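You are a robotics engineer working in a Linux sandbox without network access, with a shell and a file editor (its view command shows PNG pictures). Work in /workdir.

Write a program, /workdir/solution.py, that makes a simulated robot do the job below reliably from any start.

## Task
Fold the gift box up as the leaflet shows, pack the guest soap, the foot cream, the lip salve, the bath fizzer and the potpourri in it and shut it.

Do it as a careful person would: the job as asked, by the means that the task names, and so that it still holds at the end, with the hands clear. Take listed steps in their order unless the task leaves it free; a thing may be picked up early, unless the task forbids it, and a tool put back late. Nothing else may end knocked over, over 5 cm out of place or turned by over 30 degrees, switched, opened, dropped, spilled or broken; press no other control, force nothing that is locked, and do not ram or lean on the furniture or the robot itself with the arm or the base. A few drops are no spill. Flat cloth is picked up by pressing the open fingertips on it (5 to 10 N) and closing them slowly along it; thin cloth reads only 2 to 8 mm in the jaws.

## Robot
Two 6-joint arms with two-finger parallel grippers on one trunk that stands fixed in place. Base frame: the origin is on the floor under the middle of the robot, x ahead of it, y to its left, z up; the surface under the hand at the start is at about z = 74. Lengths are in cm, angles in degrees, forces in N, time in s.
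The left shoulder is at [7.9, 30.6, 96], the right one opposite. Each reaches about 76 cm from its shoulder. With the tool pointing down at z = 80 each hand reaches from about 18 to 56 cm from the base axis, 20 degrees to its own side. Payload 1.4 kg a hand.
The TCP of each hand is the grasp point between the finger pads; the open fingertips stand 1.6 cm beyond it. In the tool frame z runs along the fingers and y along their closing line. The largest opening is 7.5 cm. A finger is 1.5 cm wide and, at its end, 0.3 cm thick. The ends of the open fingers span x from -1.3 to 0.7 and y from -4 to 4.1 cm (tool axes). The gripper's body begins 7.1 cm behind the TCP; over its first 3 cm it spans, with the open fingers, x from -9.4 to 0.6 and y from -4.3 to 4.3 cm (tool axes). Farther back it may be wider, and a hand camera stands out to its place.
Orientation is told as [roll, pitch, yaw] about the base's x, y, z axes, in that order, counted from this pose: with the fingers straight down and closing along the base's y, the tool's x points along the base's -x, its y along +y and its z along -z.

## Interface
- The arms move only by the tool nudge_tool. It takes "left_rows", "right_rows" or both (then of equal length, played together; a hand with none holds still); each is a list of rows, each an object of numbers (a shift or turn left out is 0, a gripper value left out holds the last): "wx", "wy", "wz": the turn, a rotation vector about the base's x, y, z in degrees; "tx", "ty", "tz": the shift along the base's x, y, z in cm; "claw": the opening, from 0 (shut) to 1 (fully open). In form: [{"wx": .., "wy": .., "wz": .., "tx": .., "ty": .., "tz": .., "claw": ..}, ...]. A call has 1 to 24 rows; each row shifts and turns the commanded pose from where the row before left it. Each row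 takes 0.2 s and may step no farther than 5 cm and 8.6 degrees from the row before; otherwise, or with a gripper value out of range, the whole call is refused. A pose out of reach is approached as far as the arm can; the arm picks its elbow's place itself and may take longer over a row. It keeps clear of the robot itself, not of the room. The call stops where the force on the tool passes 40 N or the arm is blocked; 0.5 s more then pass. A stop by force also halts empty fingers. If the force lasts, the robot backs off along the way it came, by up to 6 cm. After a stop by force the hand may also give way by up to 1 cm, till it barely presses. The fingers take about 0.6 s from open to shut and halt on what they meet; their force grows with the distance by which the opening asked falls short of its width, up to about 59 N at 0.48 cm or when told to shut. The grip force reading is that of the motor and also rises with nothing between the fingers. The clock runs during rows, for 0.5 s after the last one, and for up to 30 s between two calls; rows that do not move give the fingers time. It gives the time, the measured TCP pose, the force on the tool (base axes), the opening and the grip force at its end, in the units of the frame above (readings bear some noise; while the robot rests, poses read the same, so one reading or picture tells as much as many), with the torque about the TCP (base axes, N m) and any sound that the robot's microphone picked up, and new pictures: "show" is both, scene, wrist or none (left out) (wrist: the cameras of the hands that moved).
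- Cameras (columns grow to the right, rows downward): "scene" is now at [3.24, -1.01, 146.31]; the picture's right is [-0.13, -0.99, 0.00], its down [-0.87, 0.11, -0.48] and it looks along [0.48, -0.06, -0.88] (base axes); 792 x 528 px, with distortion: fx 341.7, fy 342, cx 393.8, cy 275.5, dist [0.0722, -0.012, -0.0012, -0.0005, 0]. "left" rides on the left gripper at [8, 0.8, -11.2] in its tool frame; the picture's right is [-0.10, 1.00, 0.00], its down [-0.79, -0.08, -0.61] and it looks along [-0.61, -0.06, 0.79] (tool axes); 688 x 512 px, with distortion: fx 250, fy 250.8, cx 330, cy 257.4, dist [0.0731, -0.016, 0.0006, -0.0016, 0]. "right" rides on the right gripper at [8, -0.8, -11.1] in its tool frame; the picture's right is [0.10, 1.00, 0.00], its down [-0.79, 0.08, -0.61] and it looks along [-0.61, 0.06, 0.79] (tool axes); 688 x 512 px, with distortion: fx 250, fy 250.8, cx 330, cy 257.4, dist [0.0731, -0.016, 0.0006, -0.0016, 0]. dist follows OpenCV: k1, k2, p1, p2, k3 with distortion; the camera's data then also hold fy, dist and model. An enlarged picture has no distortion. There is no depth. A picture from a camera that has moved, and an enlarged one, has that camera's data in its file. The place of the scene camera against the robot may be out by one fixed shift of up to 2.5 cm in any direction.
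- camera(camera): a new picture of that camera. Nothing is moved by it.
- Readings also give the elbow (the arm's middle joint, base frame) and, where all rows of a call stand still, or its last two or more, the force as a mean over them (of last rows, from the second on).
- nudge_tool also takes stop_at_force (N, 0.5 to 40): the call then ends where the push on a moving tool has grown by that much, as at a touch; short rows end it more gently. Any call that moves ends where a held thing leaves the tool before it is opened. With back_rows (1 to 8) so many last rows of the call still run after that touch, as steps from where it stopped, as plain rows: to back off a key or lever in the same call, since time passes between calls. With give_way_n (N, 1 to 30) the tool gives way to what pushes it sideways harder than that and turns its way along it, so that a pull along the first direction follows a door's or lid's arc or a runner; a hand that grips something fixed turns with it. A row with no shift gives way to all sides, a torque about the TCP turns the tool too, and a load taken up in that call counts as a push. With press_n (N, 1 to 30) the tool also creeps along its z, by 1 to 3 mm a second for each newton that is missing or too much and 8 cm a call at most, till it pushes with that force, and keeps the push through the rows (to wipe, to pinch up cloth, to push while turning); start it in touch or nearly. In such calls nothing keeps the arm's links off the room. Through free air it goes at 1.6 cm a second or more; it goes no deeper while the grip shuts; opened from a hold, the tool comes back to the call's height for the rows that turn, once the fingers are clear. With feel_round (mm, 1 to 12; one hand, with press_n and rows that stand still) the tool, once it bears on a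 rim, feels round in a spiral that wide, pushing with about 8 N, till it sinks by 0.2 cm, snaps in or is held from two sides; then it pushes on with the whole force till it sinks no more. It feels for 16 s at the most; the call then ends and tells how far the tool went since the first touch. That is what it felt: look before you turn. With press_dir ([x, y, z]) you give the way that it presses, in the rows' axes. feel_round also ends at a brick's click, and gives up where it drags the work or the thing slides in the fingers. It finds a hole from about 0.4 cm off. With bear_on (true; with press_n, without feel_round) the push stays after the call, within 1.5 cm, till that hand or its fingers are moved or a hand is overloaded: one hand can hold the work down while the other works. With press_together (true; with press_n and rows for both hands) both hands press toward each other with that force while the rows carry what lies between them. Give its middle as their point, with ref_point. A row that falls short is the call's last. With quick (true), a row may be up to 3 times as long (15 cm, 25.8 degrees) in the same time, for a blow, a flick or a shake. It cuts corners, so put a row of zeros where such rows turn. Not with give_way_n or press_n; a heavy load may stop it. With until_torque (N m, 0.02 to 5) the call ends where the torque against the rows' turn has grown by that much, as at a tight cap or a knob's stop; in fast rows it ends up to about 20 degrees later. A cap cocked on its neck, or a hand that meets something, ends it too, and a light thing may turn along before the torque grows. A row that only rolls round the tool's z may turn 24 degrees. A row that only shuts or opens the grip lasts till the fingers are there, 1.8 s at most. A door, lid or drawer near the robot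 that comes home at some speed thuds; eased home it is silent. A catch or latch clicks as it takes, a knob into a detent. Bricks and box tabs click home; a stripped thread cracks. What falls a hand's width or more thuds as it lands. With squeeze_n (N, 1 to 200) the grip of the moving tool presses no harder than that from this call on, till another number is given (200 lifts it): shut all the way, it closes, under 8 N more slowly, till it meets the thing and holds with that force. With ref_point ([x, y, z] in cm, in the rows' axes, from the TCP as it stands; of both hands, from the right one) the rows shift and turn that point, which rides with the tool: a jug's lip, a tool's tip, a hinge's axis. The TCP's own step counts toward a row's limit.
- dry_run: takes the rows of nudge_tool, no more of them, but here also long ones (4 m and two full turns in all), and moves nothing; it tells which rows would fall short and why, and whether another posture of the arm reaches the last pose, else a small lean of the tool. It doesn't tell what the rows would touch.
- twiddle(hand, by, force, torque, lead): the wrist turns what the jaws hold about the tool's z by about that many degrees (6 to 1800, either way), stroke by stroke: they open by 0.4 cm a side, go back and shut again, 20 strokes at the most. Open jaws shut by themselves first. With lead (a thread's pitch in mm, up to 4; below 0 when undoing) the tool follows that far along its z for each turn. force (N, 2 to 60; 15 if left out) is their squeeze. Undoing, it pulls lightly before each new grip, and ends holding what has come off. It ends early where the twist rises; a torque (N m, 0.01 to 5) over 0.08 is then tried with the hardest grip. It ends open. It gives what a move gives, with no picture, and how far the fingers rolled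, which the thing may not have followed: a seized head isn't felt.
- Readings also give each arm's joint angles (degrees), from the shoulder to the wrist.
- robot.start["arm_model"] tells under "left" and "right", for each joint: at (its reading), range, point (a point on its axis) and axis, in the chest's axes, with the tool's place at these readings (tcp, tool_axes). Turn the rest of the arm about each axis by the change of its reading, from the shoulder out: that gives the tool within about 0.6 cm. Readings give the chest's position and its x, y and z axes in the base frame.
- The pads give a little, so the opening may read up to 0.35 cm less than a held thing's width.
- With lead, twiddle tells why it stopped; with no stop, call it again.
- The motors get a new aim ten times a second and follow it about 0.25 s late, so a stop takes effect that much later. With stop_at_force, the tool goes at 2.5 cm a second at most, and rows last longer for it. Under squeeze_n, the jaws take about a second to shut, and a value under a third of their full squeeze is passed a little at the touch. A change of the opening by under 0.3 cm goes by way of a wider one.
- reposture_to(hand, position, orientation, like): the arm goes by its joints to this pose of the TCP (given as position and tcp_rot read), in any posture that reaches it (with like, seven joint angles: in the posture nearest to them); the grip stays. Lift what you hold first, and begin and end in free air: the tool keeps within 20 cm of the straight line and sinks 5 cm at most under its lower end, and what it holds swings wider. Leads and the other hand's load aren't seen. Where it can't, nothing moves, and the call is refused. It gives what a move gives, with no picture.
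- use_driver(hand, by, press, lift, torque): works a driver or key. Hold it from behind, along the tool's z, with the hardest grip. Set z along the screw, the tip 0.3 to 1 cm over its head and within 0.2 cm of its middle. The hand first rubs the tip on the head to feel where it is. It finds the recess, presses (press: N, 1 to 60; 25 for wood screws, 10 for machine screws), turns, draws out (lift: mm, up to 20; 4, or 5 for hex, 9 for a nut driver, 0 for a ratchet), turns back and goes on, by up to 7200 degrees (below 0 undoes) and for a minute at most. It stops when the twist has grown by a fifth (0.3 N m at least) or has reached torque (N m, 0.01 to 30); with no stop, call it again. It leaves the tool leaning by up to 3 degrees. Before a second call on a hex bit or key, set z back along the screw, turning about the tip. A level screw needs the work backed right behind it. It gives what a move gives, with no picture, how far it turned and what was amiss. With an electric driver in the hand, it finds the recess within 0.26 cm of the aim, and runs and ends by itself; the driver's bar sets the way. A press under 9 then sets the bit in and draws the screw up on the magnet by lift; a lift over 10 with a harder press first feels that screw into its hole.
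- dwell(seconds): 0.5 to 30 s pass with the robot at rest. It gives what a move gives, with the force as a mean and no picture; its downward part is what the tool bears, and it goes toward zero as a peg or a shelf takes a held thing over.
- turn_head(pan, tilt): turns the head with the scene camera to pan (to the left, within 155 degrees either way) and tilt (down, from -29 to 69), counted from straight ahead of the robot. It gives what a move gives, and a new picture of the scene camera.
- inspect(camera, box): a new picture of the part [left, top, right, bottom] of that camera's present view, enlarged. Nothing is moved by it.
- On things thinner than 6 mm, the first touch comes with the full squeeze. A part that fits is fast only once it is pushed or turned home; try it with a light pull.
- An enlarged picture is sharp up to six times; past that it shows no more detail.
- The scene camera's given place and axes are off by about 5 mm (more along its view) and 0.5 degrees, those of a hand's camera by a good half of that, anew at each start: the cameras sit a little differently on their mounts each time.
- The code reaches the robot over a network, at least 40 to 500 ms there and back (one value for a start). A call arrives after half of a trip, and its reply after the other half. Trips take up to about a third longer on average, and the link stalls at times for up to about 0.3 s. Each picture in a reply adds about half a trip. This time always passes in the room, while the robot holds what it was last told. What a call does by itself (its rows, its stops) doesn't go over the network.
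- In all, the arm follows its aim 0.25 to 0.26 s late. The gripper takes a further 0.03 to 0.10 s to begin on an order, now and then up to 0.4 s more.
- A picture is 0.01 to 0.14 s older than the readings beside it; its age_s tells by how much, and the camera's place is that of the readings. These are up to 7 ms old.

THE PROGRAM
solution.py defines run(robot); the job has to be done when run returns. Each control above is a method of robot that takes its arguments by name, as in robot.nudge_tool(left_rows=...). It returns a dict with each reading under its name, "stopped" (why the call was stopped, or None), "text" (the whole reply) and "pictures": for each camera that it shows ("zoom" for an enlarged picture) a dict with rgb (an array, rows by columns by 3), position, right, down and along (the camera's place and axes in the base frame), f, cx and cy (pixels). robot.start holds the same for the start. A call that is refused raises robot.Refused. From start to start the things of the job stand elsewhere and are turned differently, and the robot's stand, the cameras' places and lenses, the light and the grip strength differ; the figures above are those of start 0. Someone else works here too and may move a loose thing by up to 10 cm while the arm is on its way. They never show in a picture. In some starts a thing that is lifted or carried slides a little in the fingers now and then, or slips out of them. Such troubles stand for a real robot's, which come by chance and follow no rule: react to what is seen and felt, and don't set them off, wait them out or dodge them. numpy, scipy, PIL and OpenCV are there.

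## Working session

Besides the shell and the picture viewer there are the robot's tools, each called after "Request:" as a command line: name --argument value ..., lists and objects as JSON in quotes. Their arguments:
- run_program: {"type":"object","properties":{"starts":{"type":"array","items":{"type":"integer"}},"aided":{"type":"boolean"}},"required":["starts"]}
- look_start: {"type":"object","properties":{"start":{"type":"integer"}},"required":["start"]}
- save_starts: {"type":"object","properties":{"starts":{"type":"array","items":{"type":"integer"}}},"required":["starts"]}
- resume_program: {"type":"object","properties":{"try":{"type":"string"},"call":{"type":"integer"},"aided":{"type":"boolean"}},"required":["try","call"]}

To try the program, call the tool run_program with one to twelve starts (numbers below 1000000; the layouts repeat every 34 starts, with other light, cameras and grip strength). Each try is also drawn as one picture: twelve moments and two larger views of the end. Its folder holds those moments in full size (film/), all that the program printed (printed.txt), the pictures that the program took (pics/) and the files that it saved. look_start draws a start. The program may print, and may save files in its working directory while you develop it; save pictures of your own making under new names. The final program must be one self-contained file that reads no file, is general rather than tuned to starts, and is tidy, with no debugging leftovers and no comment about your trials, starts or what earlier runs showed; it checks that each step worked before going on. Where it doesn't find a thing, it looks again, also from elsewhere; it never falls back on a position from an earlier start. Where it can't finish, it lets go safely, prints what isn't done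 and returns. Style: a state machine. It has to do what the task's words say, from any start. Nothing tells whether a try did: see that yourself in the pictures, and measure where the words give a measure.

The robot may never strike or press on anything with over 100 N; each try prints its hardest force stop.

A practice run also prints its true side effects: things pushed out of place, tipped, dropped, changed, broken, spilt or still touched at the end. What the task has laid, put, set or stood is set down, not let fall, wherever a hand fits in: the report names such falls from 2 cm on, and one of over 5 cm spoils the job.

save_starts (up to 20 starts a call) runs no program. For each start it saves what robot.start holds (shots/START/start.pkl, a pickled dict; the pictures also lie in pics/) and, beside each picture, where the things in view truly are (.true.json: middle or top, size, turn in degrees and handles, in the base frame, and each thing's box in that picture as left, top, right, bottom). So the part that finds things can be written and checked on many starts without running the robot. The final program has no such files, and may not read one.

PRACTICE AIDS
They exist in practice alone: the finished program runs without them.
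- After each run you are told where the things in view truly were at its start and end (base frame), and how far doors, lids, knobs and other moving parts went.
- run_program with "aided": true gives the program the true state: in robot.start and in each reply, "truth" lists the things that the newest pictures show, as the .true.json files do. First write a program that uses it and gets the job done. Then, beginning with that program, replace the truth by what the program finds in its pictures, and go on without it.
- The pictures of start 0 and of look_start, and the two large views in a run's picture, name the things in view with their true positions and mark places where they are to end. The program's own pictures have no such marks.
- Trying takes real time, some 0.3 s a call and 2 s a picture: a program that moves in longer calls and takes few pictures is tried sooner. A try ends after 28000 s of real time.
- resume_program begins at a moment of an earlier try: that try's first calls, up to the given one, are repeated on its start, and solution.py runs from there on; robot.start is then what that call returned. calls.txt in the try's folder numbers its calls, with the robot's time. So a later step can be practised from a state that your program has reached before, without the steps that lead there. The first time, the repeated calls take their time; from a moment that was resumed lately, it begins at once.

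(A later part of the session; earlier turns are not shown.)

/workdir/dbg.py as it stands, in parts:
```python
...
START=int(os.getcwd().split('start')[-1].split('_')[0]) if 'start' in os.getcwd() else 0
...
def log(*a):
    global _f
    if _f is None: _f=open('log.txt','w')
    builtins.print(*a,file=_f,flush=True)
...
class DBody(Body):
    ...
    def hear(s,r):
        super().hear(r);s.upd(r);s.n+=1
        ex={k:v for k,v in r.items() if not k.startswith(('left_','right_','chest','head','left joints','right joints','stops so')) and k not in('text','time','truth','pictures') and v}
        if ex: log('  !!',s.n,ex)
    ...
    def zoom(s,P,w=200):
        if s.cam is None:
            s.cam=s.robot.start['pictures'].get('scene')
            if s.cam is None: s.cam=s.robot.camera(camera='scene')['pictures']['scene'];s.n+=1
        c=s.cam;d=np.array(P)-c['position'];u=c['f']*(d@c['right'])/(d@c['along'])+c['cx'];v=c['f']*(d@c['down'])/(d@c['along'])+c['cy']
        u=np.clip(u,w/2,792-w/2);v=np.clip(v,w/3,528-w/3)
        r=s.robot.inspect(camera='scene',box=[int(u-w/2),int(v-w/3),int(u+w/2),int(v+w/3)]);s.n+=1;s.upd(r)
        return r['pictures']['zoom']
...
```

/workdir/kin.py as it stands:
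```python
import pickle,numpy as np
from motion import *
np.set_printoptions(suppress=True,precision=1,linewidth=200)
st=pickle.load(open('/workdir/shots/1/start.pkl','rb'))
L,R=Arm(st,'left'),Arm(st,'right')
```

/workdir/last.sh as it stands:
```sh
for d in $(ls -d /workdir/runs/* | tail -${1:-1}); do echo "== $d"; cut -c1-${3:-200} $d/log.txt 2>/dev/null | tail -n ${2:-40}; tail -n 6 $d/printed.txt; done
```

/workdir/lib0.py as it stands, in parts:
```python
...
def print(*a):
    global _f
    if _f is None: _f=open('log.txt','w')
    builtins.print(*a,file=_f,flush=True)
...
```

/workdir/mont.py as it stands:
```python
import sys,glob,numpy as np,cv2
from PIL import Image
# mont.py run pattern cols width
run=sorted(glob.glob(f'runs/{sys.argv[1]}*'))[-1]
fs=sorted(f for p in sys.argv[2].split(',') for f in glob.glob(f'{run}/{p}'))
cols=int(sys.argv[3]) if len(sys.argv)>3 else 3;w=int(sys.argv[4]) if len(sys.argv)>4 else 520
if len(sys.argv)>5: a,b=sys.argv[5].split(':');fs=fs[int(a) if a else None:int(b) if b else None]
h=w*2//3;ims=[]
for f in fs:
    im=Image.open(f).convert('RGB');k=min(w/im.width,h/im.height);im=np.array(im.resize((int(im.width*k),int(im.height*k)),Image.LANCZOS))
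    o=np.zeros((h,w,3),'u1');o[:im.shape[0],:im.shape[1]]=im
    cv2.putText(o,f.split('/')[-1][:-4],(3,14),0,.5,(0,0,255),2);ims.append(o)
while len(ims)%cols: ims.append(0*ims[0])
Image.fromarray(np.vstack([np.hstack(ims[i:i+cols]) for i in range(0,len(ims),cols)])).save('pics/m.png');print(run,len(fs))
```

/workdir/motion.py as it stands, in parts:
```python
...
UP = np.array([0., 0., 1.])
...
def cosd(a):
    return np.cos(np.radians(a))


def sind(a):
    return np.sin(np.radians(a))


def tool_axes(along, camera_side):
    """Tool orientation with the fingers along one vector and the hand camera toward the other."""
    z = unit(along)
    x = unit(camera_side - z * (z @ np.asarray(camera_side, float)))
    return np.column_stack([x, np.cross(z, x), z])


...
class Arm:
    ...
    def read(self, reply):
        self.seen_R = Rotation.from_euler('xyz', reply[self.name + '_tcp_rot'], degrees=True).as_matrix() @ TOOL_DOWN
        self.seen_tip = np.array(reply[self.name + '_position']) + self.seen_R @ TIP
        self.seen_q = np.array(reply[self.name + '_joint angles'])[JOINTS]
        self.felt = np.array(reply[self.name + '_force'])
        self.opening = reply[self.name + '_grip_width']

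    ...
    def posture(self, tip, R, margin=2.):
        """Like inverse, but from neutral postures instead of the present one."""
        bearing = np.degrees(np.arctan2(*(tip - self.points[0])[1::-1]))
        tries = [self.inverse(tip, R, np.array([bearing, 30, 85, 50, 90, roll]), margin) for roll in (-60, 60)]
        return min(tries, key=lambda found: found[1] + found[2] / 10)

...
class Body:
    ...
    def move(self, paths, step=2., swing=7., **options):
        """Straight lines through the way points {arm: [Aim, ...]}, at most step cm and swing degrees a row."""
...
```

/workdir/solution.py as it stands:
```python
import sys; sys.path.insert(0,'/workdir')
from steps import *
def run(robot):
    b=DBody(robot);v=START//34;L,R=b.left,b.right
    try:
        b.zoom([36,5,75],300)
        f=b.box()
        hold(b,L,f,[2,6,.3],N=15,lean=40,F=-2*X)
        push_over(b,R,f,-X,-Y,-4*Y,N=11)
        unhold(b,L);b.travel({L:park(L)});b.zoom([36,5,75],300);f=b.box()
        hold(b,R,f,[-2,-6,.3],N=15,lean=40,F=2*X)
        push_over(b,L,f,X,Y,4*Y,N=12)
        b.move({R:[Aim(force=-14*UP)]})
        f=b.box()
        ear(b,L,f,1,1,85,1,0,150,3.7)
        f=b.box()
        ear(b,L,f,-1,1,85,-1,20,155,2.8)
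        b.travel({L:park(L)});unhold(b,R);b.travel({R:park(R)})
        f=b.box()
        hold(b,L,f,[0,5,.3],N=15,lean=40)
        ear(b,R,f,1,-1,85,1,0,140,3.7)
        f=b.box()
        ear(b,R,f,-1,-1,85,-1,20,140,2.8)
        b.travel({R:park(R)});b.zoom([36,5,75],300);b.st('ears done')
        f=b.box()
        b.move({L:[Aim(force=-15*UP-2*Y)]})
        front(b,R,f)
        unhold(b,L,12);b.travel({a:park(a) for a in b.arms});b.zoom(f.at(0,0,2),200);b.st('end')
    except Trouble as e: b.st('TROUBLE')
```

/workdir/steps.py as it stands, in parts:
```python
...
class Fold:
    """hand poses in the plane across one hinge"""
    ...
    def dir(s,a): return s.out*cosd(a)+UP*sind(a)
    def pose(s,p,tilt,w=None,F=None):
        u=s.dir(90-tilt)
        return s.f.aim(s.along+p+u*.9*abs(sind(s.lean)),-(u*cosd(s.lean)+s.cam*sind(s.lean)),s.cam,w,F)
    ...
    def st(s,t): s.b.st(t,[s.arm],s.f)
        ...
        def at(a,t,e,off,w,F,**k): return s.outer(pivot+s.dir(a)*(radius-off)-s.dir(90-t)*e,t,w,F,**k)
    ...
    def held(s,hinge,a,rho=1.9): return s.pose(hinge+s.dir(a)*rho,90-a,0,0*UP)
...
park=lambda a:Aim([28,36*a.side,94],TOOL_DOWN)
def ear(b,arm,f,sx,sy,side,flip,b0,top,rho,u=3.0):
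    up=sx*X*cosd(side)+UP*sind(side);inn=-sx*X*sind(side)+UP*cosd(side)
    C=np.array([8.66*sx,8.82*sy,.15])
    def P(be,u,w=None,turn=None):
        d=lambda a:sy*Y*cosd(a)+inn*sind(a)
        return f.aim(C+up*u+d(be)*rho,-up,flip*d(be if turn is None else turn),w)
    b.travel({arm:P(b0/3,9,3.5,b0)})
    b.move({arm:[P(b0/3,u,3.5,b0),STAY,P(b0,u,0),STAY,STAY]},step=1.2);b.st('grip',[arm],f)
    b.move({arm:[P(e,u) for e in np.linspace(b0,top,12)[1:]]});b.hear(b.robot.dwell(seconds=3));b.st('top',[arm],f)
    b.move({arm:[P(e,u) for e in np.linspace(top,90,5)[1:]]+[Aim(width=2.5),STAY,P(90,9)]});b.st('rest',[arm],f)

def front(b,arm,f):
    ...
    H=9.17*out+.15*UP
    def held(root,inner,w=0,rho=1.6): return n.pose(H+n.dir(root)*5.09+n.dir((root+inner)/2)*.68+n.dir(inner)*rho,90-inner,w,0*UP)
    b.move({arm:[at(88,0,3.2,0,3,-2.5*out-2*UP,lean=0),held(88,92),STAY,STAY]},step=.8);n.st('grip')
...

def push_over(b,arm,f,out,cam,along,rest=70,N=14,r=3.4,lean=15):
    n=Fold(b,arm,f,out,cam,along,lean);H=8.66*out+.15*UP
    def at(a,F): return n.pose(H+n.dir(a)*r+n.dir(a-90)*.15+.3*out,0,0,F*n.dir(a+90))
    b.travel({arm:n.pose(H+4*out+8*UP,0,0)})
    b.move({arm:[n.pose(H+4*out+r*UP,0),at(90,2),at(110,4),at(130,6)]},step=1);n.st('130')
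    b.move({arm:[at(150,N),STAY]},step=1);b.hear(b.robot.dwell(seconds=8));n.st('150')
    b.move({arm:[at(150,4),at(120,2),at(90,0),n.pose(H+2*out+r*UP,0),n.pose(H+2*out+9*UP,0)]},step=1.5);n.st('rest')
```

```bash
cd /workdir; sh last.sh 1 40 200 | sed 's/ [LR]w=1//g'; python3 mont.py 032 'pics/*zoom.png' 2 480 -4:
```

```text
== /workdir/runs/032_start35
[7] 130 r:[-6. -4. 3.5] e[0.9 0. 0.4] r[1 -2 0] F[-7 -2 3] w0.00 g40 box[36.4, 2.0, 74.1]2 Ls=132 Rs=71 Lfe=-1 Lbe=-1
[9] 150 r:[-5.4 -4. 2.8] e[0.7 -0. 0.6] r[0 -2 -1] F[-8 -2 10] w0.00 g40 box[36.4, 2.0, 74.1]2 Ls=143 Rs=71 Lfe=-19 Lbe=-19
[10] rest r:[-10.7 -3.9 9.9] e[-0.1 0.1 0.5] r[0 0 0] F[1 -1 -2] w0.00 g40 box[36.4, 2.0, 74.1]2 Ls=85 Rs=71 Lfe=-7 Lbe=-7
[18] 130 l:[6.4 4.3 2.8] e[-0.5 0.3 -0.3] r[1 0 1] F[10 -4 1] w0.00 g35 box[36.5, 2.0, 74.1]2 Ls=85 Rs=135 Lfe=-7 Rfe=-1 Rbe=-1
[20] 150 l:[6. 4.3 2.3] e[-0.1 0.3 0.1] r[1 -1 0] F[8 -1 8] w0.00 g36 box[36.5, 2.1, 74.1]2 Ls=85 Rs=141 Lfe=-7 Rfe=-14 Rbe=-14
[21] rest l:[10.5 4.2 9.4] e[-0.2 0.2 -0. ] r[1 0 1] F[-2 0 -2] w0.00 g36 box[36.5, 2.1, 74.1]2 Ls=85 Rs=84 Lfe=-7 Rfe=-1 Rbe=-1
[24] grip l:[8.9 12.7 3.3] e[0. 0.2 0.1] r[0 -1 0] F[1 -2 2] w0.20 g52 box[36.5, 2.1, 74.1]3 Ls=85 Lfe=-7 Rfe=-1
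[26] top l:[6.8 4.6 3.8] e[-0.2 -1. 0.5] r[-3 1 0] F[2 -2 -1] w0.23 g52 box[36.5, 2.1, 74.2]2 Ls=85 Rs=84 Lfe=-7 Rfe=-1 Rbe=148
[27] rest l:[5.4 9. 9.5] e[-0.3 0.1 0.1] r[1 0 0] F[5 -4 -1] w2.50 g0 box[36.5, 2.1, 74.1]2 Ls=85 Rs=84 Lfe=-7 Rfe=-1 Rbe=85
[29] grip l:[-7.7 11.5 3.5] e[0.3 0.1 0.3] r[0 0 1] F[-3 2 2] w0.20 g52 box[36.5, 2.1, 74.2]3 t1 Ls=87 Lfe=-7 Rfe=-1 Lbe=22 fw=1
[31] top l:[-6.7 4.7 3.3] e[1.1 -1.6 0.1] r[-5 -1 3] F[6 -3 -1] w0.20 g52 box[37.2, 2.1, 74.2]-1 Ls=86 Lfe=-7 Rfe=-1 Lbe=150 Rbe=85 fw=1
[32] rest l:[-7.1 9. 9.4] e[-0.4 0.1 0.1] r[1 1 1] F[2 1 -2] w2.50 g0 box[37.0, 2.2, 74.1]0 Ls=85 Rs=84 Lfe=-7 Rfe=-1 Lbe=86
[40] grip r:[9.1 -12.6 3.6] e[0.2 -0.1 0.4] r[1 -1 0] F[-1 -2 2] w0.20 g52 box[37.4, 1.9, 74.1]0 Ls=85 Rs=85 Lbe=86 Rbe=85
[42] top r:[6.6 -5.5 4. ] e[0. 0.5 0.7] r[2 0 0] F[2 0 0] w0.20 g52 box[37.5, 1.9, 74.1]0 Ls=85 Rs=86 Rfe=140 Lbe=86 Rbe=85
[43] rest r:[5.7 -8.9 9.8] e[-0.1 -0.1 0.4] r[0 0 0] F[-1 0 -2] w2.50 g0 box[37.5, 1.9, 74.1]0 Ls=85 Rs=84 Rfe=80 Lbe=86 Rbe=85
[45] grip r:[-7.9 -11.6 3.6] e[0.1 -0.2 0.4] r[-1 0 0] F[-4 -3 1] w0.20 g52 box[37.5, 1.9, 74.2]0 Ls=86 Rs=84 Lfe=20 Lbe=86 Rbe=85
[47] top r:[-6.3 -5.9 3.6] e[0.8 0.7 0.3] r[3 -1 -2] F[-1 -5 -1] w0.20 g52 box[37.8, 1.7, 74.2]2 Ls=86 Rs=84 Lfe=135 Rfe=80 Lbe=86 Rbe=85
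[48] rest r:[-6.8 -9. 9.8] e[-0.2 -0.2 0.4] r[0 0 -1] F[0 0 -3] w2.52 g0 box[37.8, 1.7, 74.1]2 Ls=85 Rs=84 Lfe=77 Lbe=86 Rbe=85
[50] ears done box[37.8, 1.7, 74.1]2 Ls=85 Rs=84 Lfe=77 Rfe=80 Lbe=86 Rbe=85
[54] touch r:[-0.4 -15.5 0.6] e[0.2 -0.1 0.1] r[0 -1 -1] F[-5 -8 0] w7.50 g1 box[37.8, 1.7, 74.1]2 Ls=85 Lfe=77 Rfe=80 Lbe=86 Rbe=85 fw=1
[55] rocked r:[0.4 -14.9 3.6] e[0.3 -1.1 0.3] r[-3 -1 -1] F[-1 -8 -2] w7.50 g0 box[37.8, 1.7, 74.1]2 Ls=85 Lfe=77 Rfe=80 Lbe=86 Rbe=85 fw=8 top=7 in=7
[56] 50 r:[0.3 -13.1 8.6] e[0.3 0. 0.7] r[0 -1 0] F[0 -4 -3] w4.03 g1 box[37.8, 1.7, 74.1]2 Ls=83 Lfe=78 Rfe=80 Lbe=86 Rbe=85 fw=39 top=14 in=11
[57] 88 r:[0.2 -6.5 10.7] e[0.2 0.6 0.7] r[1 -1 0] F[-3 -6 -1] w3.00 g0 box[37.8, 1.7, 74.1]2 Ls=80 Lfe=88 Rfe=88 Lbe=86 Rbe=85 fw=85 top=10 in=7
[58] grip r:[-0.2 -9.4 8.2] e[-0.2 -0.1 0.7] r[-1 -1 0] F[-6 -2 0] w0.20 g51 box[37.9, 1.6, 74.1]2 Ls=80 Lfe=88 Rfe=88 Lbe=86 Rbe=85 fw=81 top=8 in=6
[59] knee r:[-0.3 -13.2 4. ] e[-0.3 0.5 1.1] r[1 0 0] F[-10 -5 3] w0.20 g52 box[37.9, 1.6, 74.1]3 Ls=80 Lfe=77 Rfe=80 Lbe=86 Rbe=85 fw=20 top=15 in=86
[61] rest r:[-0. -11.6 12. ] e[-0. -0.2 0.4] r[-1 0 0] F[-5 -3 -2] w2.50 g0 box[37.9, 1.6, 74.1]3 Ls=80 Rs=81 Lfe=77 Lbe=86 Rbe=85 fw=40 top=5 in=44
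[62] a r:[0.2 -11.2 7.4] e[0.2 0.2 0.6] r[0 -1 0] F[-5 -4 1] w4.50 g0 box[37.9, 1.6, 74.1]3 Ls=78 Lfe=85 Rfe=85 Lbe=86 Rbe=85 fw=72 top=7 in=54
[63] b r:[0.1 -8.5 6.5] e[0.1 -0.1 0.5] r[0 0 0] F[-6 -4 3] w4.50 g0 box[37.9, 1.6, 74.1]3 Ls=78 Lfe=90 Rfe=89 Lbe=86 Rbe=85 fw=89 top=9 in=65
[64] c r:[0.1 -8.2 5.5] e[0.1 -0.4 0.9] r[0 0 -1] F[-6 -5 8] w4.50 g0 box[37.9, 1.6, 74.1]3 Ls=78 Lfe=92 Rfe=92 Lbe=86 Rbe=85 fw=91 top=12 in=80
[65] d r:[0.1 -7.8 5.3] e[0.1 -0. 2.1] r[1 0 -1] F[-5 -4 13] w3.77 g0 box[37.9, 1.6, 74.1]3 Ls=79 Lfe=92 Rfe=92 Lbe=86 Rbe=85 fw=91 top=12 in=87
[67] e r:[0.1 -7.4 5. ] e[0.1 0.9 2.7] r[3 0 0] F[-1 -1 14] w2.58 g14 box[37.9, 1.6, 74.1]3 Ls=81 Lfe=91 Rfe=91 Lbe=86 Rbe=85 fw=91 top=10 in=99
[68] f r:[0.2 -7.9 5. ] e[0.2 0.9 3.2] r[3 0 1] F[3 2 18] w1.90 g52 box[38.0, 1.6, 74.1]3 Ls=81 Lfe=90 Rfe=90 Lbe=86 Rbe=85 fw=90 top=6 in=110
[69] g r:[0. -9.3 12. ] e[0. -0.4 0.2] r[-1 0 0] F[-5 -4 -2] w4.03 g0 box[38.0, 1.6, 74.1]3 Ls=82 Rs=82 Lfe=81 Lbe=86 Rbe=85 fw=51 top=5 in=58
[72] end box[37.9, 1.6, 74.1]3 Lfe=81 Lbe=85 top=5 in=58
runs/032_start35 4
```

View /workdir/pics/m.png

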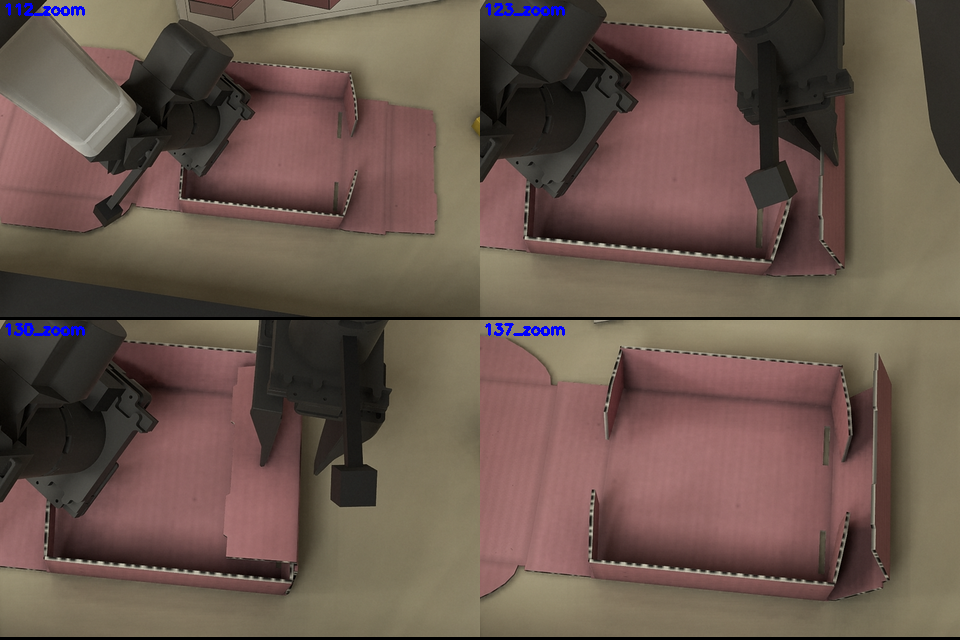

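```bash
cd /workdir
python3 - <<'E'
s=open('steps.py').read()
s=s.replace("def ear(b,arm,f,sx,sy,side,flip,b0,top,rho,u=3.0):","def ear(b,arm,f,sx,sy,side,flip,b0,top,rho,u=3.0,a0=-25):")
s=s.replace("P(b0/3,9,3.5,b0)","P(a0,9,4.5,b0)").replace("P(b0/3,u,3.5,b0)","P(a0,u,4.5,b0)")
i=s.index("    def held(root,inner");j=s.index("def push_over")
s=s[:i]+'''    T=H+5.09*UP
    def spot(al,r=3.8): return T-.68*out*max(0,min(1,(al-60)/30))+n.dir(90+al)*(r-.68*max(0,min(1,(al-60)/30)))+n.dir(al)*.15
    def first(al,F,w=4): return n.pose(spot(al)-out*w/2,0,w,-F*n.dir(al))
    b.move({arm:[first(15,3),first(30,5)]},step=.8);n.st('30')
    b.move({arm:[first(45,5.5),first(60,5.5)]},step=.8);n.st('60')
    b.move({arm:[first(75,6),first(90,8)]},step=.8);b.hear(b.robot.dwell(seconds=5));n.st('90');b.zoom(f.at(0,-5,2),200)
    b.move({arm:[first(60,2),first(30,0),first(0,0),n.pose(H+2.5*out+9*UP,0),n.pose(H+2.5*out+13*UP,0)]},step=1.2);n.st('rest')
    second(b,arm,f)
def second(b,arm,f):
    n=Fold(b,arm,f,-Y,-X,0*X,0);out=-Y;H=9.17*out+.15*UP
    def inner(o,z,t,w,F): return n.pose(H+o*out+z*UP+n.dir(-t)*w/2,t,w,F)
    b.move({arm:[inner(5.5,12,15,5,0*UP),inner(5,7,15,5,0*UP),inner(2.5,7,15,5,0*UP),inner(0,7.2,15,5,-1.5*out)]},step=1);n.st('a')
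    b.move({arm:[inner(-3,6.4,15,5,-2*out-2*UP)]},step=.8);n.st('b')
    b.move({arm:[inner(-3.8,5.1,15,5,-6*UP)]},step=.6);n.st('c')
    b.move({arm:[inner(-3.7,3.8,10,4.2,-10*UP)]},step=.4);n.st('d');b.zoom(f.at(0,-5,2),200)
    b.move({arm:[inner(-3.1,2.6,5,3.4,-9*UP)]},step=.4);n.st('e')
    b.move({arm:[inner(-2.2,1.9,0,2.4,-6*UP)]},step=.4);n.st('f')
    b.move({arm:[inner(-.35,1.5,0,0,-3*UP),STAY]},step=.4);n.st('g');b.hear(b.robot.dwell(seconds=3));n.st('g')
    b.move({arm:[Aim(width=4,force=0*UP),STAY,Aim(arm.tip+10*UP)]});n.st('h')

'''+s[j:]
open('steps.py','w').write(s)
s=open('solution.py').read()
s=s.replace("N=11)","N=15)").replace("N=12)","N=16)").replace(",150,",",155,").replace(",140,",",152,").replace("85,","89,")
open('solution.py','w').write(s)
E
```

```text
(no output)
```

Request:
resume_program --try "027_start35" --call 33 --aided true

```text
start 35: the program ran to its end; ended at 291 s after 77 calls; force stops 0; side effects: none; picture: runs/033_start35/film.png
truly, at the start (base frame, cm): gift box middle [37.3, 1.4, 74.1], turned 5.0 degrees; guest soap middle [28.0, -28.6, 75.0], turned 35.0 degrees; gift box inside top [37.3, 1.6, 74.3], turned 5.0 degrees; foot cream middle [46.4, -26.6, 75.0], turned -51.0 degrees; lip salve middle [44.1, -41.9, 74.8], turned 8.0 degrees; bath fizzer middle [41.1, 45.9, 75.0], turned -169.0 degrees; potpourri middle [58.6, 37.3, 75.0], turned 101.0 degrees; gift box lid flap middle [34.3, 35.0, 74.1], turned to 0.0 degrees (shut 90.0, open 0.0); gift box lid middle [35.3, 24.3, 74.1], turned to 0.0 degrees (shut 90.0, open 0.0); gift box right lid wing middle [45.4, 25.5, 74.1], turned to 0.0 degrees (shut 90.0, open 0.0); gift box left lid wing middle [25.1, 23.7, 74.1], turned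 to 0.0 degrees (shut 90.0, open 0.0); gift box inner wall middle [38.8, -15.9, 74.1], turned to 0.0 degrees (shut 90.0, open 0.0); gift box back wall middle [36.2, 13.1, 74.1], turned to -0.0 degrees (shut 90.0, open 0.0); gift box left front ear middle [27.1, -11.2, 74.1], turned to -0.0 degrees (shut 90.0, open 0.0); gift box right back ear middle [47.4, 14.1, 74.1], turned to 0.0 degrees (shut 90.0, open 0.0); gift box wall top middle [38.5, -13.1, 74.1], turned to -0.0 degrees (shut 90.0, open 0.0)
truly, at the end (base frame, cm): gift box middle [37.8, 1.6, 74.1], turned 4.0 degrees; guest soap middle [28.0, -28.6, 75.0], turned 35.0 degrees; gift box inside top [37.8, 1.8, 74.3], turned 4.0 degrees; foot cream middle [46.4, -26.6, 75.0], turned -51.0 degrees; lip salve middle [44.1, -41.9, 74.8], turned 8.0 degrees; bath fizzer middle [41.1, 45.9, 75.0], turned -169.0 degrees; potpourri middle [58.6, 37.3, 75.0], turned 101.0 degrees; gift box lid flap middle [35.5, 35.2, 74.2], turned to 0.1 degrees (shut 90.0, open 0.0); gift box left lid wing middle [26.1, 24.1, 74.2], turned to 1.1 degrees (shut 90.0, open 0.0); gift box lid middle [36.3, 24.5, 74.2], turned to -0.1 degrees (shut 90.0, open 0.0); gift box right lid wing middle [46.4, 25.5, 74.2], turned to 1.1 degrees (shut 90.0, open 0.0); gift box left back ear middle [31.4, 10.2, 76.7], turned to 86.2 degrees (shut 90.0, open 0.0); gift box back wall middle [37.0, 13.3, 74.2], turned to 0.1 degrees (shut 90.0, open 0.0); gift box right back ear middle [43.1, 11.0, 76.8], turned to 86.4 degrees (shut 90.0, open 0.0); gift box left front ear middle [32.7, -7.6, 76.7], turned to 89.6 degrees (shut 90.0, open 0.0); gift box wall top middle [38.4, -7.2, 79.3], turned to 76.8 degrees (shut 90.0, open 0.0)
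truly, parts that move: gift box lid flap turns from 90 (shut) to 0 (open) degrees: 0 at the start, 0 to 0.1 on the way, 0.1 at the end; gift box lid turns from 90 (shut) to 0 (open) degrees: 0 at the start, -0.2 to 0.1 on the way, -0.1 at the end; gift box right lid wing turns from 90 (shut) to 0 (open) degrees: 0 at the start, 0 to 1.3 on the way, 1.1 at the end; gift box left lid wing turns from 90 (shut) to 0 (open) degrees: 0 at the start, 0 to 1.3 on the way, 1.1 at the end; gift box inner wall turns from 90 (shut) to 0 (open) degrees: 0 at the start, 0 to 108.1 on the way, 102.2 at the end; gift box back wall turns from 90 (shut) to 0 (open) degrees: -0 at the start, -1.6 to 0.5 on the way, 0.1 at the end; gift box left front ear turns from 90 (shut) to 0 (open) degrees: -0 at the start, -28.8 to 146.9 on the way, 89.6 at the end; gift box right back ear turns from 90 (shut) to 0 (open) degrees: 0 at the start, -27.9 to 150.7 on the way, 86.4 at the end
```

```bash
cd /workdir; sh last.sh 1 50 200 | sed 's/ [LR]w=1//g; s/ [LR]be=8.//g' | grep -v "grip\|130 "; python3 mont.py 033 'pics/*zoom.png' 2 480 -4:
```

```text
== /workdir/runs/033_start35
[9] 150 r:[-5.2 -4.1 2.6] e[0.9 -0.1 0.4] r[0 -2 -1] F[-9 -1 13] w0.00 g41 box[36.4, 2.0, 74.1]2 Ls=147 Rs=71 Lfe=-29 Lbe=-29
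[10] rest r:[-10.7 -4.1 10. ] e[-0.1 -0.1 0.6] r[0 0 0] F[1 -1 -3] w0.00 g40 box[36.4, 2.0, 74.1]2 Ls=87 Rs=71 Lfe=-13 Lbe=-13
[20] 150 l:[5.3 4.5 2. ] e[-0.8 0.5 -0.2] r[1 0 0] F[9 0 10] w0.00 g35 box[36.6, 2.1, 74.1]3 Ls=87 Rs=146 Lfe=-13 Rfe=-28 Rbe=-28
[21] rest l:[10.4 4.2 9.3] e[-0.3 0.2 -0.1] r[1 0 1] F[-3 1 -2] w0.00 g36 box[36.6, 2.1, 74.1]3 Ls=87 Rs=87 Lfe=-13 Rfe=-12 Rbe=-12
[27] top l:[6.8 4.7 3.5] e[-0.4 -0.8 0.3] r[-3 1 -1] F[3 -2 -1] w0.23 g52 box[36.6, 2.1, 74.3]3 t1 Ls=87 Rs=88 Lfe=-13 Rfe=-12 Rbe=151 fw=2 bw=-2
[28] rest l:[4.6 9.1 9.3] e[-0.5 0.3 0. ] r[1 1 0] F[0 2 -2] w2.50 g0 box[36.6, 2.1, 74.1]3 Ls=87 Rs=87 Lfe=-13 Rfe=-12 fw=1
[32] top l:[-7.3 4.8 3.4] e[0.2 -1.4 0.2] r[-3 -1 1] F[2 -3 0] w0.20 g51 box[36.9, 2.2, 74.2]2 t1 Ls=90 Lfe=-13 Rfe=-12 Lbe=154 fw=1 bw=-1
[33] rest l:[-6.4 9. 9.3] e[-0.4 0.2 0.1] r[1 1 1] F[1 0 -3] w2.50 g0 box[36.9, 2.2, 74.1]2 Ls=88 Rs=87 Lfe=-13 Rfe=-12 fw=1
[43] top r:[7.3 -5.4 3.8] e[0.3 0.2 0.7] r[2 0 -1] F[0 -1 -1] w0.23 g52 box[37.4, 1.8, 74.2]2 Ls=87 Rs=89 Rfe=152
[44] rest r:[5.2 -9. 9.4] e[0.1 -0.1 0.2] r[0 0 -1] F[-1 0 -2] w2.52 g0 box[37.4, 1.8, 74.1]2 Ls=87 Rs=87 Rfe=88
[48] top r:[-6.6 -5.6 3.4] e[0.8 0.7 0.2] r[4 0 -2] F[5 2 -2] w0.20 g51 box[37.9, 1.6, 74.2]4 Ls=90 Rs=87 Lfe=147 Rfe=88
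[49] rest r:[-5.9 -9.2 9.4] e[0.1 -0.3 0.2] r[-1 0 -1] F[0 -1 -2] w2.52 g0 box[37.9, 1.6, 74.1]4 Ls=88 Rs=87 Lfe=84 Rfe=88
[51] ears done box[37.9, 1.6, 74.1]4 Ls=88 Rs=87 Lfe=84 Rfe=88
[55] touch r:[-0.4 -15.4 0.5] e[0.3 -0. 0. ] r[1 -1 -1] F[-1 -6 0] w7.50 g0 box[37.9, 1.6, 74.1]4 Ls=88 Lfe=84 Rfe=88
[56] rocked r:[0.4 -14.8 3.6] e[0.4 -1.1 0.3] r[-3 -1 -1] F[1 -7 -3] w7.50 g0 box[37.9, 1.6, 74.1]4 Ls=88 Lfe=84 Rfe=88 fw=8 top=7 in=6
[57] 50 r:[0.3 -12.9 8.6] e[0.3 0.1 0.7] r[0 -1 0] F[-2 -5 -2] w4.05 g2 box[37.9, 1.6, 74.1]4 Ls=88 Lfe=84 Rfe=88 fw=38 top=15 in=12
[58] 88 r:[0.3 -6.6 10.7] e[0.2 0.5 0.6] r[1 -1 0] F[-4 -5 -1] w3.02 g0 box[37.9, 1.6, 74.1]4 Ls=86 Lfe=89 Rfe=89 fw=84 top=10 in=7
[59] 30 r:[0.2 -4.4 9.2] e[0.2 1. 0.6] r[2 -1 0] F[-5 -6 2] w4.05 g2 box[37.9, 1.6, 74.1]4 Ls=86 Lfe=90 Rfe=90 fw=90 top=16 in=11
[60] 60 r:[0.2 -3.6 7.7] e[0.2 0.4 0.4] r[1 -1 0] F[-5 -6 4] w4.05 g1 box[37.9, 1.6, 74.1]4 Ls=86 Lfe=91 Rfe=90 fw=90 top=38 in=13
[62] 90 r:[0.2 -3.1 5. ] e[0.2 0.3 -0.4] r[1 -1 0] F[1 0 6] w4.03 g0 box[37.9, 1.6, 74.1]4 Rs=89 Lfe=92 Rfe=90 fw=89 top=89 in=10
[64] rest r:[0. -11.7 13.4] e[0. -0.1 0.3] r[0 0 0] F[-1 -1 -2] w4.03 g0 box[37.9, 1.6, 74.1]4 Ls=88 Rs=87 Lfe=85 fw=50 top=51 in=2
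[65] a r:[0.3 -11.4 7.3] e[0.3 0.2 0.6] r[0 -1 0] F[0 -1 -1] w4.92 g0 box[37.9, 1.6, 74.1]4 Ls=87 Lfe=87 Rfe=88 fw=68 top=54 in=2
[66] b r:[0.3 -8.3 6.2] e[0.3 0.3 0.3] r[1 -1 -1] F[-5 -4 2] w4.92 g0 box[37.9, 1.6, 74.1]4 Ls=87 Lfe=90 Rfe=89 fw=88 top=67 in=3
[67] c r:[0.3 -8.1 4.6] e[0.3 -0.3 -0. ] r[-1 -1 0] F[0 -1 5] w4.92 g0 box[37.9, 1.6, 74.1]4 Ls=89 Lfe=91 Rfe=90 fw=88 top=92 in=8
[68] d r:[0.2 -7.8 3.6] e[0.2 -0.3 0. ] r[-1 0 0] F[2 0 7] w4.25 g1 box[37.9, 1.6, 74.1]4 Ls=90 Lfe=91 Rfe=90 fw=89 top=98 in=26
[70] e r:[-0. -7.5 2. ] e[-0. 0.3 -0.6] r[1 0 0] F[-1 1 4] w3.42 g1 box[37.9, 1.6, 74.1]4 Ls=90 Lfe=90 Rfe=90 fw=89 top=98 in=47
[71] f r:[-0.1 -7.7 1.7] e[-0.1 0.5 -0.4] r[1 0 0] F[-5 -2 3] w2.38 g2 box[37.9, 1.6, 74.1]4 Ls=90 Lfe=90 Rfe=90 fw=89 top=97 in=61
[72] g r:[0. -8.4 1.8] e[0. 0.4 0.1] r[1 0 0] F[2 2 3] w0.85 g52 box[37.9, 1.6, 74.1]4 Ls=90 Lfe=90 Rfe=90 fw=90 top=72 in=108
[73] g r:[0.1 -8.4 1.8] e[0.1 0.4 0.1] r[1 0 0] F[5 3 3] w0.85 g52 box[37.9, 1.6, 74.1]4 Ls=90 Lfe=90 Rfe=90 fw=90 top=72 in=108
[74] h r:[0.1 -9.1 11.7] e[0.1 -0.3 0. ] r[0 0 0] F[3 2 0] w4.05 g0 box[37.9, 1.6, 74.1]4 Ls=90 Rs=89 Lfe=90 fw=90 top=76 in=103
[77] end box[37.8, 1.6, 74.1]4 Lfe=90 top=77
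runs/033_start35 4
```

View /workdir/pics/m.png

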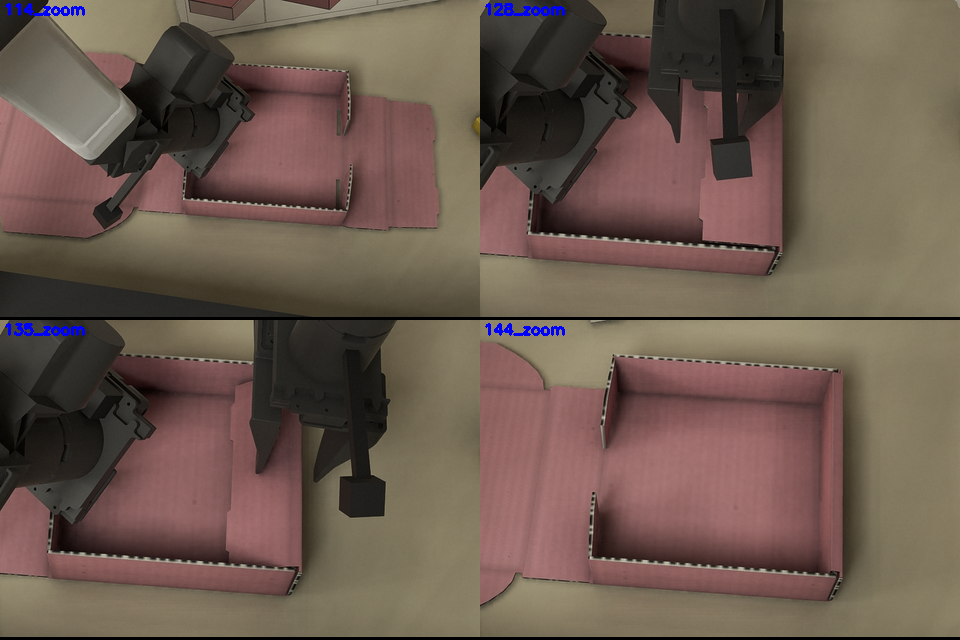

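```bash
cd /workdir; grep -n '!!' runs/033_start35/log.txt; tail -12 runs/033_start35/calls.txt | cut -c1-250; cat runs/033_start35/printed.txt | tail -3
```

```text
99 271.4 s nudge_tool
100 272.8 s nudge_tool
101 274.2 s nudge_tool
102 274.5 s inspect
103 276.1 s nudge_tool
104 277.3 s nudge_tool
105 278.7 s nudge_tool
106 282.5 s dwell
107 284.7 s nudge_tool
108 287.5 s nudge_tool
109 290.5 s nudge_tool
110 290.8 s inspect
```

```bash
cd /workdir
cat > solution.py <<'E'
import sys; sys.path.insert(0,'/workdir')
from steps import *
def run(robot):
    b=DBody(robot);v=START//34;L,R=b.left,b.right
    log(robot.start['text'])
    r=robot.nudge_tool(right_rows=[dict(ty=-.3,claw=.2),dict(ty=-.3,claw=.1),dict(tz=-.3,claw=0),{},{}]);log(r['text']);log(list(r))
    b.hear(r)
    b.zoom([38,-6,76],70)
    for i in range(3):
        r=robot.nudge_tool(right_rows=[dict(tz=-.4),{},{}]);b.hear(r);b.st('down',[R]);log([l for l in r['text'].split('\n') if not l.startswith(('left','right','chest','head ','time'))])
    b.hear(robot.nudge_tool(right_rows=[dict(claw=.5),dict(tz=4),dict(tz=4),dict(tz=4),dict(ty=-4),dict(ty=-4)]));b.st('open')
    b.zoom([38,-6,76],100)
E
```

```text
(no output)
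```

Request:
resume_program --try "033_start35" --call 104 --aided true

```text
start 35: the program ran to its end; ended at 287 s after 8 calls; force stops 0; side effects: gift is still touched; picture: runs/034_start35/film.png
truly, at the start (base frame, cm): gift box middle [37.3, 1.4, 74.1], turned 5.0 degrees; guest soap middle [28.0, -28.6, 75.0], turned 35.0 degrees; gift box inside top [37.3, 1.6, 74.3], turned 5.0 degrees; foot cream middle [46.4, -26.6, 75.0], turned -51.0 degrees; lip salve middle [44.1, -41.9, 74.8], turned 8.0 degrees; bath fizzer middle [41.1, 45.9, 75.0], turned -169.0 degrees; potpourri middle [58.6, 37.3, 75.0], turned 101.0 degrees; gift box lid flap middle [34.3, 35.0, 74.1], turned to 0.0 degrees (shut 90.0, open 0.0); gift box lid middle [35.3, 24.3, 74.1], turned to 0.0 degrees (shut 90.0, open 0.0); gift box right lid wing middle [45.4, 25.5, 74.1], turned to 0.0 degrees (shut 90.0, open 0.0); gift box left lid wing middle [25.1, 23.7, 74.1], turned to 0.0 degrees (shut 90.0, open 0.0); gift box inner wall middle [38.8, -15.9, 74.1], turned to 0.0 degrees (shut 90.0, open 0.0); gift box back wall middle [36.2, 13.1, 74.1], turned to -0.0 degrees (shut 90.0, open 0.0); gift box left front ear middle [27.1, -11.2, 74.1], turned to -0.0 degrees (shut 90.0, open 0.0); gift box right back ear middle [47.4, 14.1, 74.1], turned to 0.0 degrees (shut 90.0, open 0.0); gift box wall top middle [38.5, -13.1, 74.1], turned to -0.0 degrees (shut 90.0, open 0.0)
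truly, at the end (base frame, cm): gift box middle [37.9, 1.6, 74.1], turned 4.0 degrees; guest soap middle [28.0, -28.6, 75.0], turned 35.0 degrees; gift box inside top [37.9, 1.7, 74.3], turned 4.0 degrees; foot cream middle [46.4, -26.6, 75.0], turned -51.0 degrees; lip salve middle [44.1, -41.9, 74.8], turned 8.0 degrees; bath fizzer middle [41.1, 45.9, 75.0], turned -169.0 degrees; potpourri middle [58.6, 37.3, 75.0], turned 101.0 degrees; gift box back wall middle [37.1, 13.3, 74.2], turned to 0.2 degrees (shut 90.0, open 0.0); gift box left back ear middle [31.4, 10.1, 76.8], turned to 88.2 degrees (shut 90.0, open 0.0); gift box right back ear middle [43.1, 10.9, 76.8], turned to 86.4 degrees (shut 90.0, open 0.0); gift box left side middle [29.2, 1.0, 76.7], turned to 88.6 degrees (shut 90.0, open 0.0); gift box wall top middle [38.5, -7.3, 79.3], turned to 76.4 degrees (shut 90.0, open 0.0); gift box right side middle [46.6, 2.2, 76.7], turned to 88.6 degrees (shut 90.0, open 0.0); gift box front wall middle [38.5, -7.6, 76.7], turned to 89.6 degrees (shut 90.0, open 0.0); gift box inner wall middle [38.5, -6.9, 76.9], turned to 102.6 degrees (shut 90.0, open 0.0); gift box left front ear middle [32.7, -7.6, 76.8], turned to 89.6 degrees (shut 90.0, open 0.0)
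truly, parts that move: gift box lid flap turns from 90 (shut) to 0 (open) degrees: 0 at the start, 0 to 0.1 on the way, 0.1 at the end; gift box lid turns from 90 (shut) to 0 (open) degrees: 0 at the start, -0.2 to 0.1 on the way, -0.2 at the end; gift box right lid wing turns from 90 (shut) to 0 (open) degrees: 0 at the start, 0 to 1.3 on the way, 1.2 at the end; gift box left lid wing turns from 90 (shut) to 0 (open) degrees: 0 at the start, 0 to 1.3 on the way, 1.2 at the end; gift box inner wall turns from 90 (shut) to 0 (open) degrees: 0 at the start, 0 to 107.3 on the way, 102.6 at the end; gift box back wall turns from 90 (shut) to 0 (open) degrees: -0 at the start, -1.6 to 0.5 on the way, 0.2 at the end; gift box left front ear turns from 90 (shut) to 0 (open) degrees: -0 at the start, -28.8 to 146.9 on the way, 89.6 at the end; gift box right back ear turns from 90 (shut) to 0 (open) degrees: 0 at the start, -27.9 to 150.7 on the way, 86.4 at the end
```

```bash
cd /workdir; sh last.sh 1 80 500 | grep -v "^left\|^right\|^chest"; python3 mont.py 034 'pics/*zoom.png' 1 900 -1:
```

```text
== /workdir/runs/034_start35
time: 277.3
head pan, tilt: [8.5, 65.5]
time: 279.1
head pan, tilt: [8.5, 65.5]
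['stopped', 'text', 'time', 'left_position', 'left_tcp_rot', 'left_force', 'left_mean force', 'left_ft_torque', 'left_grip_width', 'left_grasp_force', 'left_joint angles', 'left_elbow', 'right_position', 'right_tcp_rot', 'right_force', 'right_mean force', 'right_ft_torque', 'right_grip_width', 'right_grasp_force', 'right_joint angles', 'right_elbow', "right joints allow a turn about the tool's z of", 'chest position', 'chest axes', 'head pan, tilt', 'truth', 'pictures']
[4] down r:[38.5 -6.7 75.7] e[0.1 -0.6 0. ] r[0 0 0] F[5 4 7] w0.85 g52 box[37.9, 1.6, 74.1]4 Ls=89 Lfe=90 Rfe=90 Lbe=88 Rbe=86 fw=90 top=73 in=107
[]
[5] down r:[38.5 -6.7 75.7] e[0.1 -0.6 0. ] r[0 0 0] F[2 2 9] w0.85 g51 box[37.9, 1.6, 74.1]4 Ls=89 Lfe=90 Rfe=90 Lbe=88 Rbe=86 fw=90 top=73 in=107
[]
[6] down r:[38.5 -6.7 75.7] e[0.1 -0.6 -0. ] r[0 0 0] F[1 2 10] w0.85 g52 box[37.9, 1.6, 74.1]4 Ls=89 Lfe=90 Rfe=90 Lbe=88 Rbe=86 fw=90 top=73 in=107
[]
[7] open box[37.9, 1.6, 74.1]4 Ls=89 Rs=88 Lfe=90 Lbe=88 Rbe=86 fw=90 top=76 in=103
runs/034_start35 1
```

View /workdir/pics/m.png

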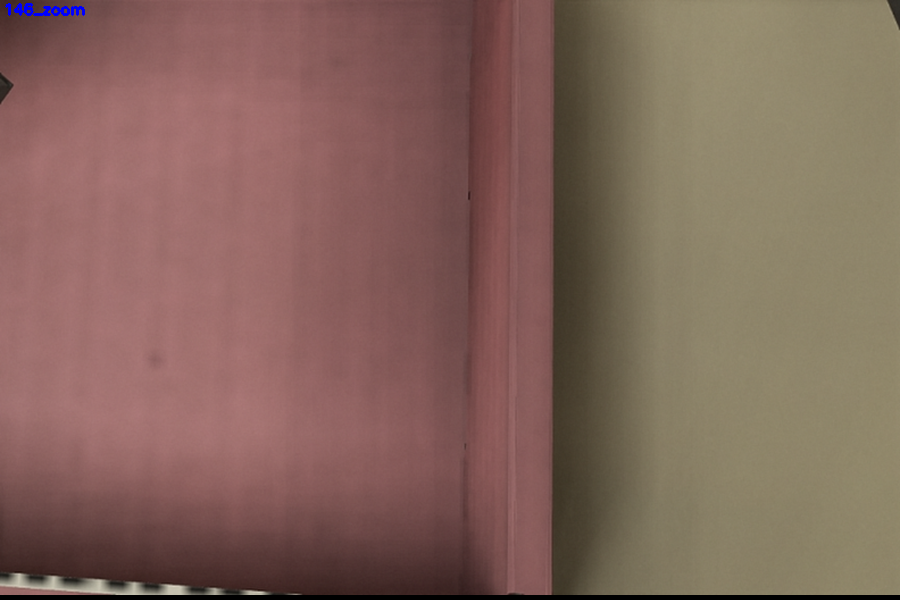

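```bash
cd /workdir; cat > t.py <<'E'
from kin import *
X,Y=np.eye(3)[:2]
print(L.low,L.high)
def ok(a,p,R):
    q,c,d=a.posture(p,R);return f'{d:2.0f}' if c<.5 else 'XX'
for C in ([37,2,74],[37,-4,74],[35,-2,74]):
  C=np.array(C,float);print(C)
  for lean in(0,22,35):
    o=[]
    for a in range(60,171,10):
        u=Y*cosd(a)+UP*sind(a);o.append(ok(L,C+[0,31.57,.3]+u*2,tool_axes(-(u*cosd(lean)-X*sind(lean)),-X)))
    print(' flap lean',lean,' '.join(o))
  for bw,ld in((48,52),(50,70),(50,90),(85,100)):
    u=Y*cosd(ld)+UP*sind(ld);n=-Y*sind(ld)+UP*cosd(ld);H=C+[0,9.17+5.08*cosd(bw),5.08*sind(bw)]
    for sx in(-1,1):
        o=[]
        for a in (0,15,30,45,60,90,120,130,140,150,160):
            d=sx*X*cosd(a)+n*sind(a);o.append(ok(L,H+sx*8.2*X+u*13+d*3,tool_axes(-u,-d)))
        print(' wing',ld,sx,' '.join(o))
E
python3 t.py
```

```text
[-148.  -88.   15.  -88.    2. -118.] [173. 118. 175.  88. 178. 118.]
[37.  2. 74.]
 flap lean 0  0  0  0  0  0  0  0  0  0  0  0  4
 flap lean 22  0  0  0  0  0  0  0  0  0  0  0  0
 flap lean 35  0  0  0  0  0  0  0  0  0  0  0  0
 wing 52 -1 26 30 20 10  0  0  0  0  0  0  0
 wing 52 1  0  0  0  0  0  0  1  9 17 25 33
 wing 70 -1 27 16  4  0  0  0  0  0  0  0  0
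 wing 70 1  0  0  0  0  0  0  0  0  6 15 24
 wing 90 -1 14  1  0  0  0  0  0  0  0  0  0
 wing 90 1  2  2  2  2  0  0  0  0  0  3 13
 wing 100 -1  6  0  0  0  0  0  0  0  0  0  0
 wing 100 1 10 11 11 11 10  6  2  0  0  0  4
[37. -4. 74.]
 flap lean 0  0  0  0  0  0  0  0  0  0  0  3 10
 flap lean 22  0  0  0  0  0  0  0  0  0  0  0  0
 flap lean 35  0  0  0  0  0  0  0  0  0  0  0  0
 wing 52 -1 28 18  7  0  0  0  0  0  0  0  0
 wing 52 1  0  0  0  0  0  0  0  0  8 16 24
 wing 70 -1 18  6  0  0  0  0  0  0  0  0  0
 wing 70 1  0  0  0  0  0  0  0  0  0  8 17
 wing 90 -1  8  0  0  0  0  0  0  0  0  0  0
 wing 90 1  5  6  7  6  5  1  0  0  0  0  7
 wing 100 -1  1  0  0  0  0  0  1  1  1  0  0
 wing 100 1 16 17 18 18 17 13  8  6  5  3  2
[35. -2. 74.]
 flap lean 0  0  0  0  0  0  0  0  0  0  0  0  7
 flap lean 22  0  0  0  0  0  0  0  0  0  0  0  0
 flap lean 35  0  0  0  0  0  0  0  0  0  0  0  0
 wing 52 -1 29 20 10  0  0  0  0  0  0  0  0
 wing 52 1  0  0  0  0  0  0  0  3 10 18 26
 wing 70 -1 18  6  0  0  0  0  0  0  0  0  0
 wing 70 1  0  0  0  0  0  0  0  0  0  9 18
 wing 90 -1  7  0  0  0  0  0  0  0  0  0  0
 wing 90 1  1  2  2  2  1  0  0  0  0  0  7
 wing 100 -1  0  0  0  0  0  0  0  0  0  0  0
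 wing 100 1 11 12 13 13 12  8  4  2  1  0  0
```

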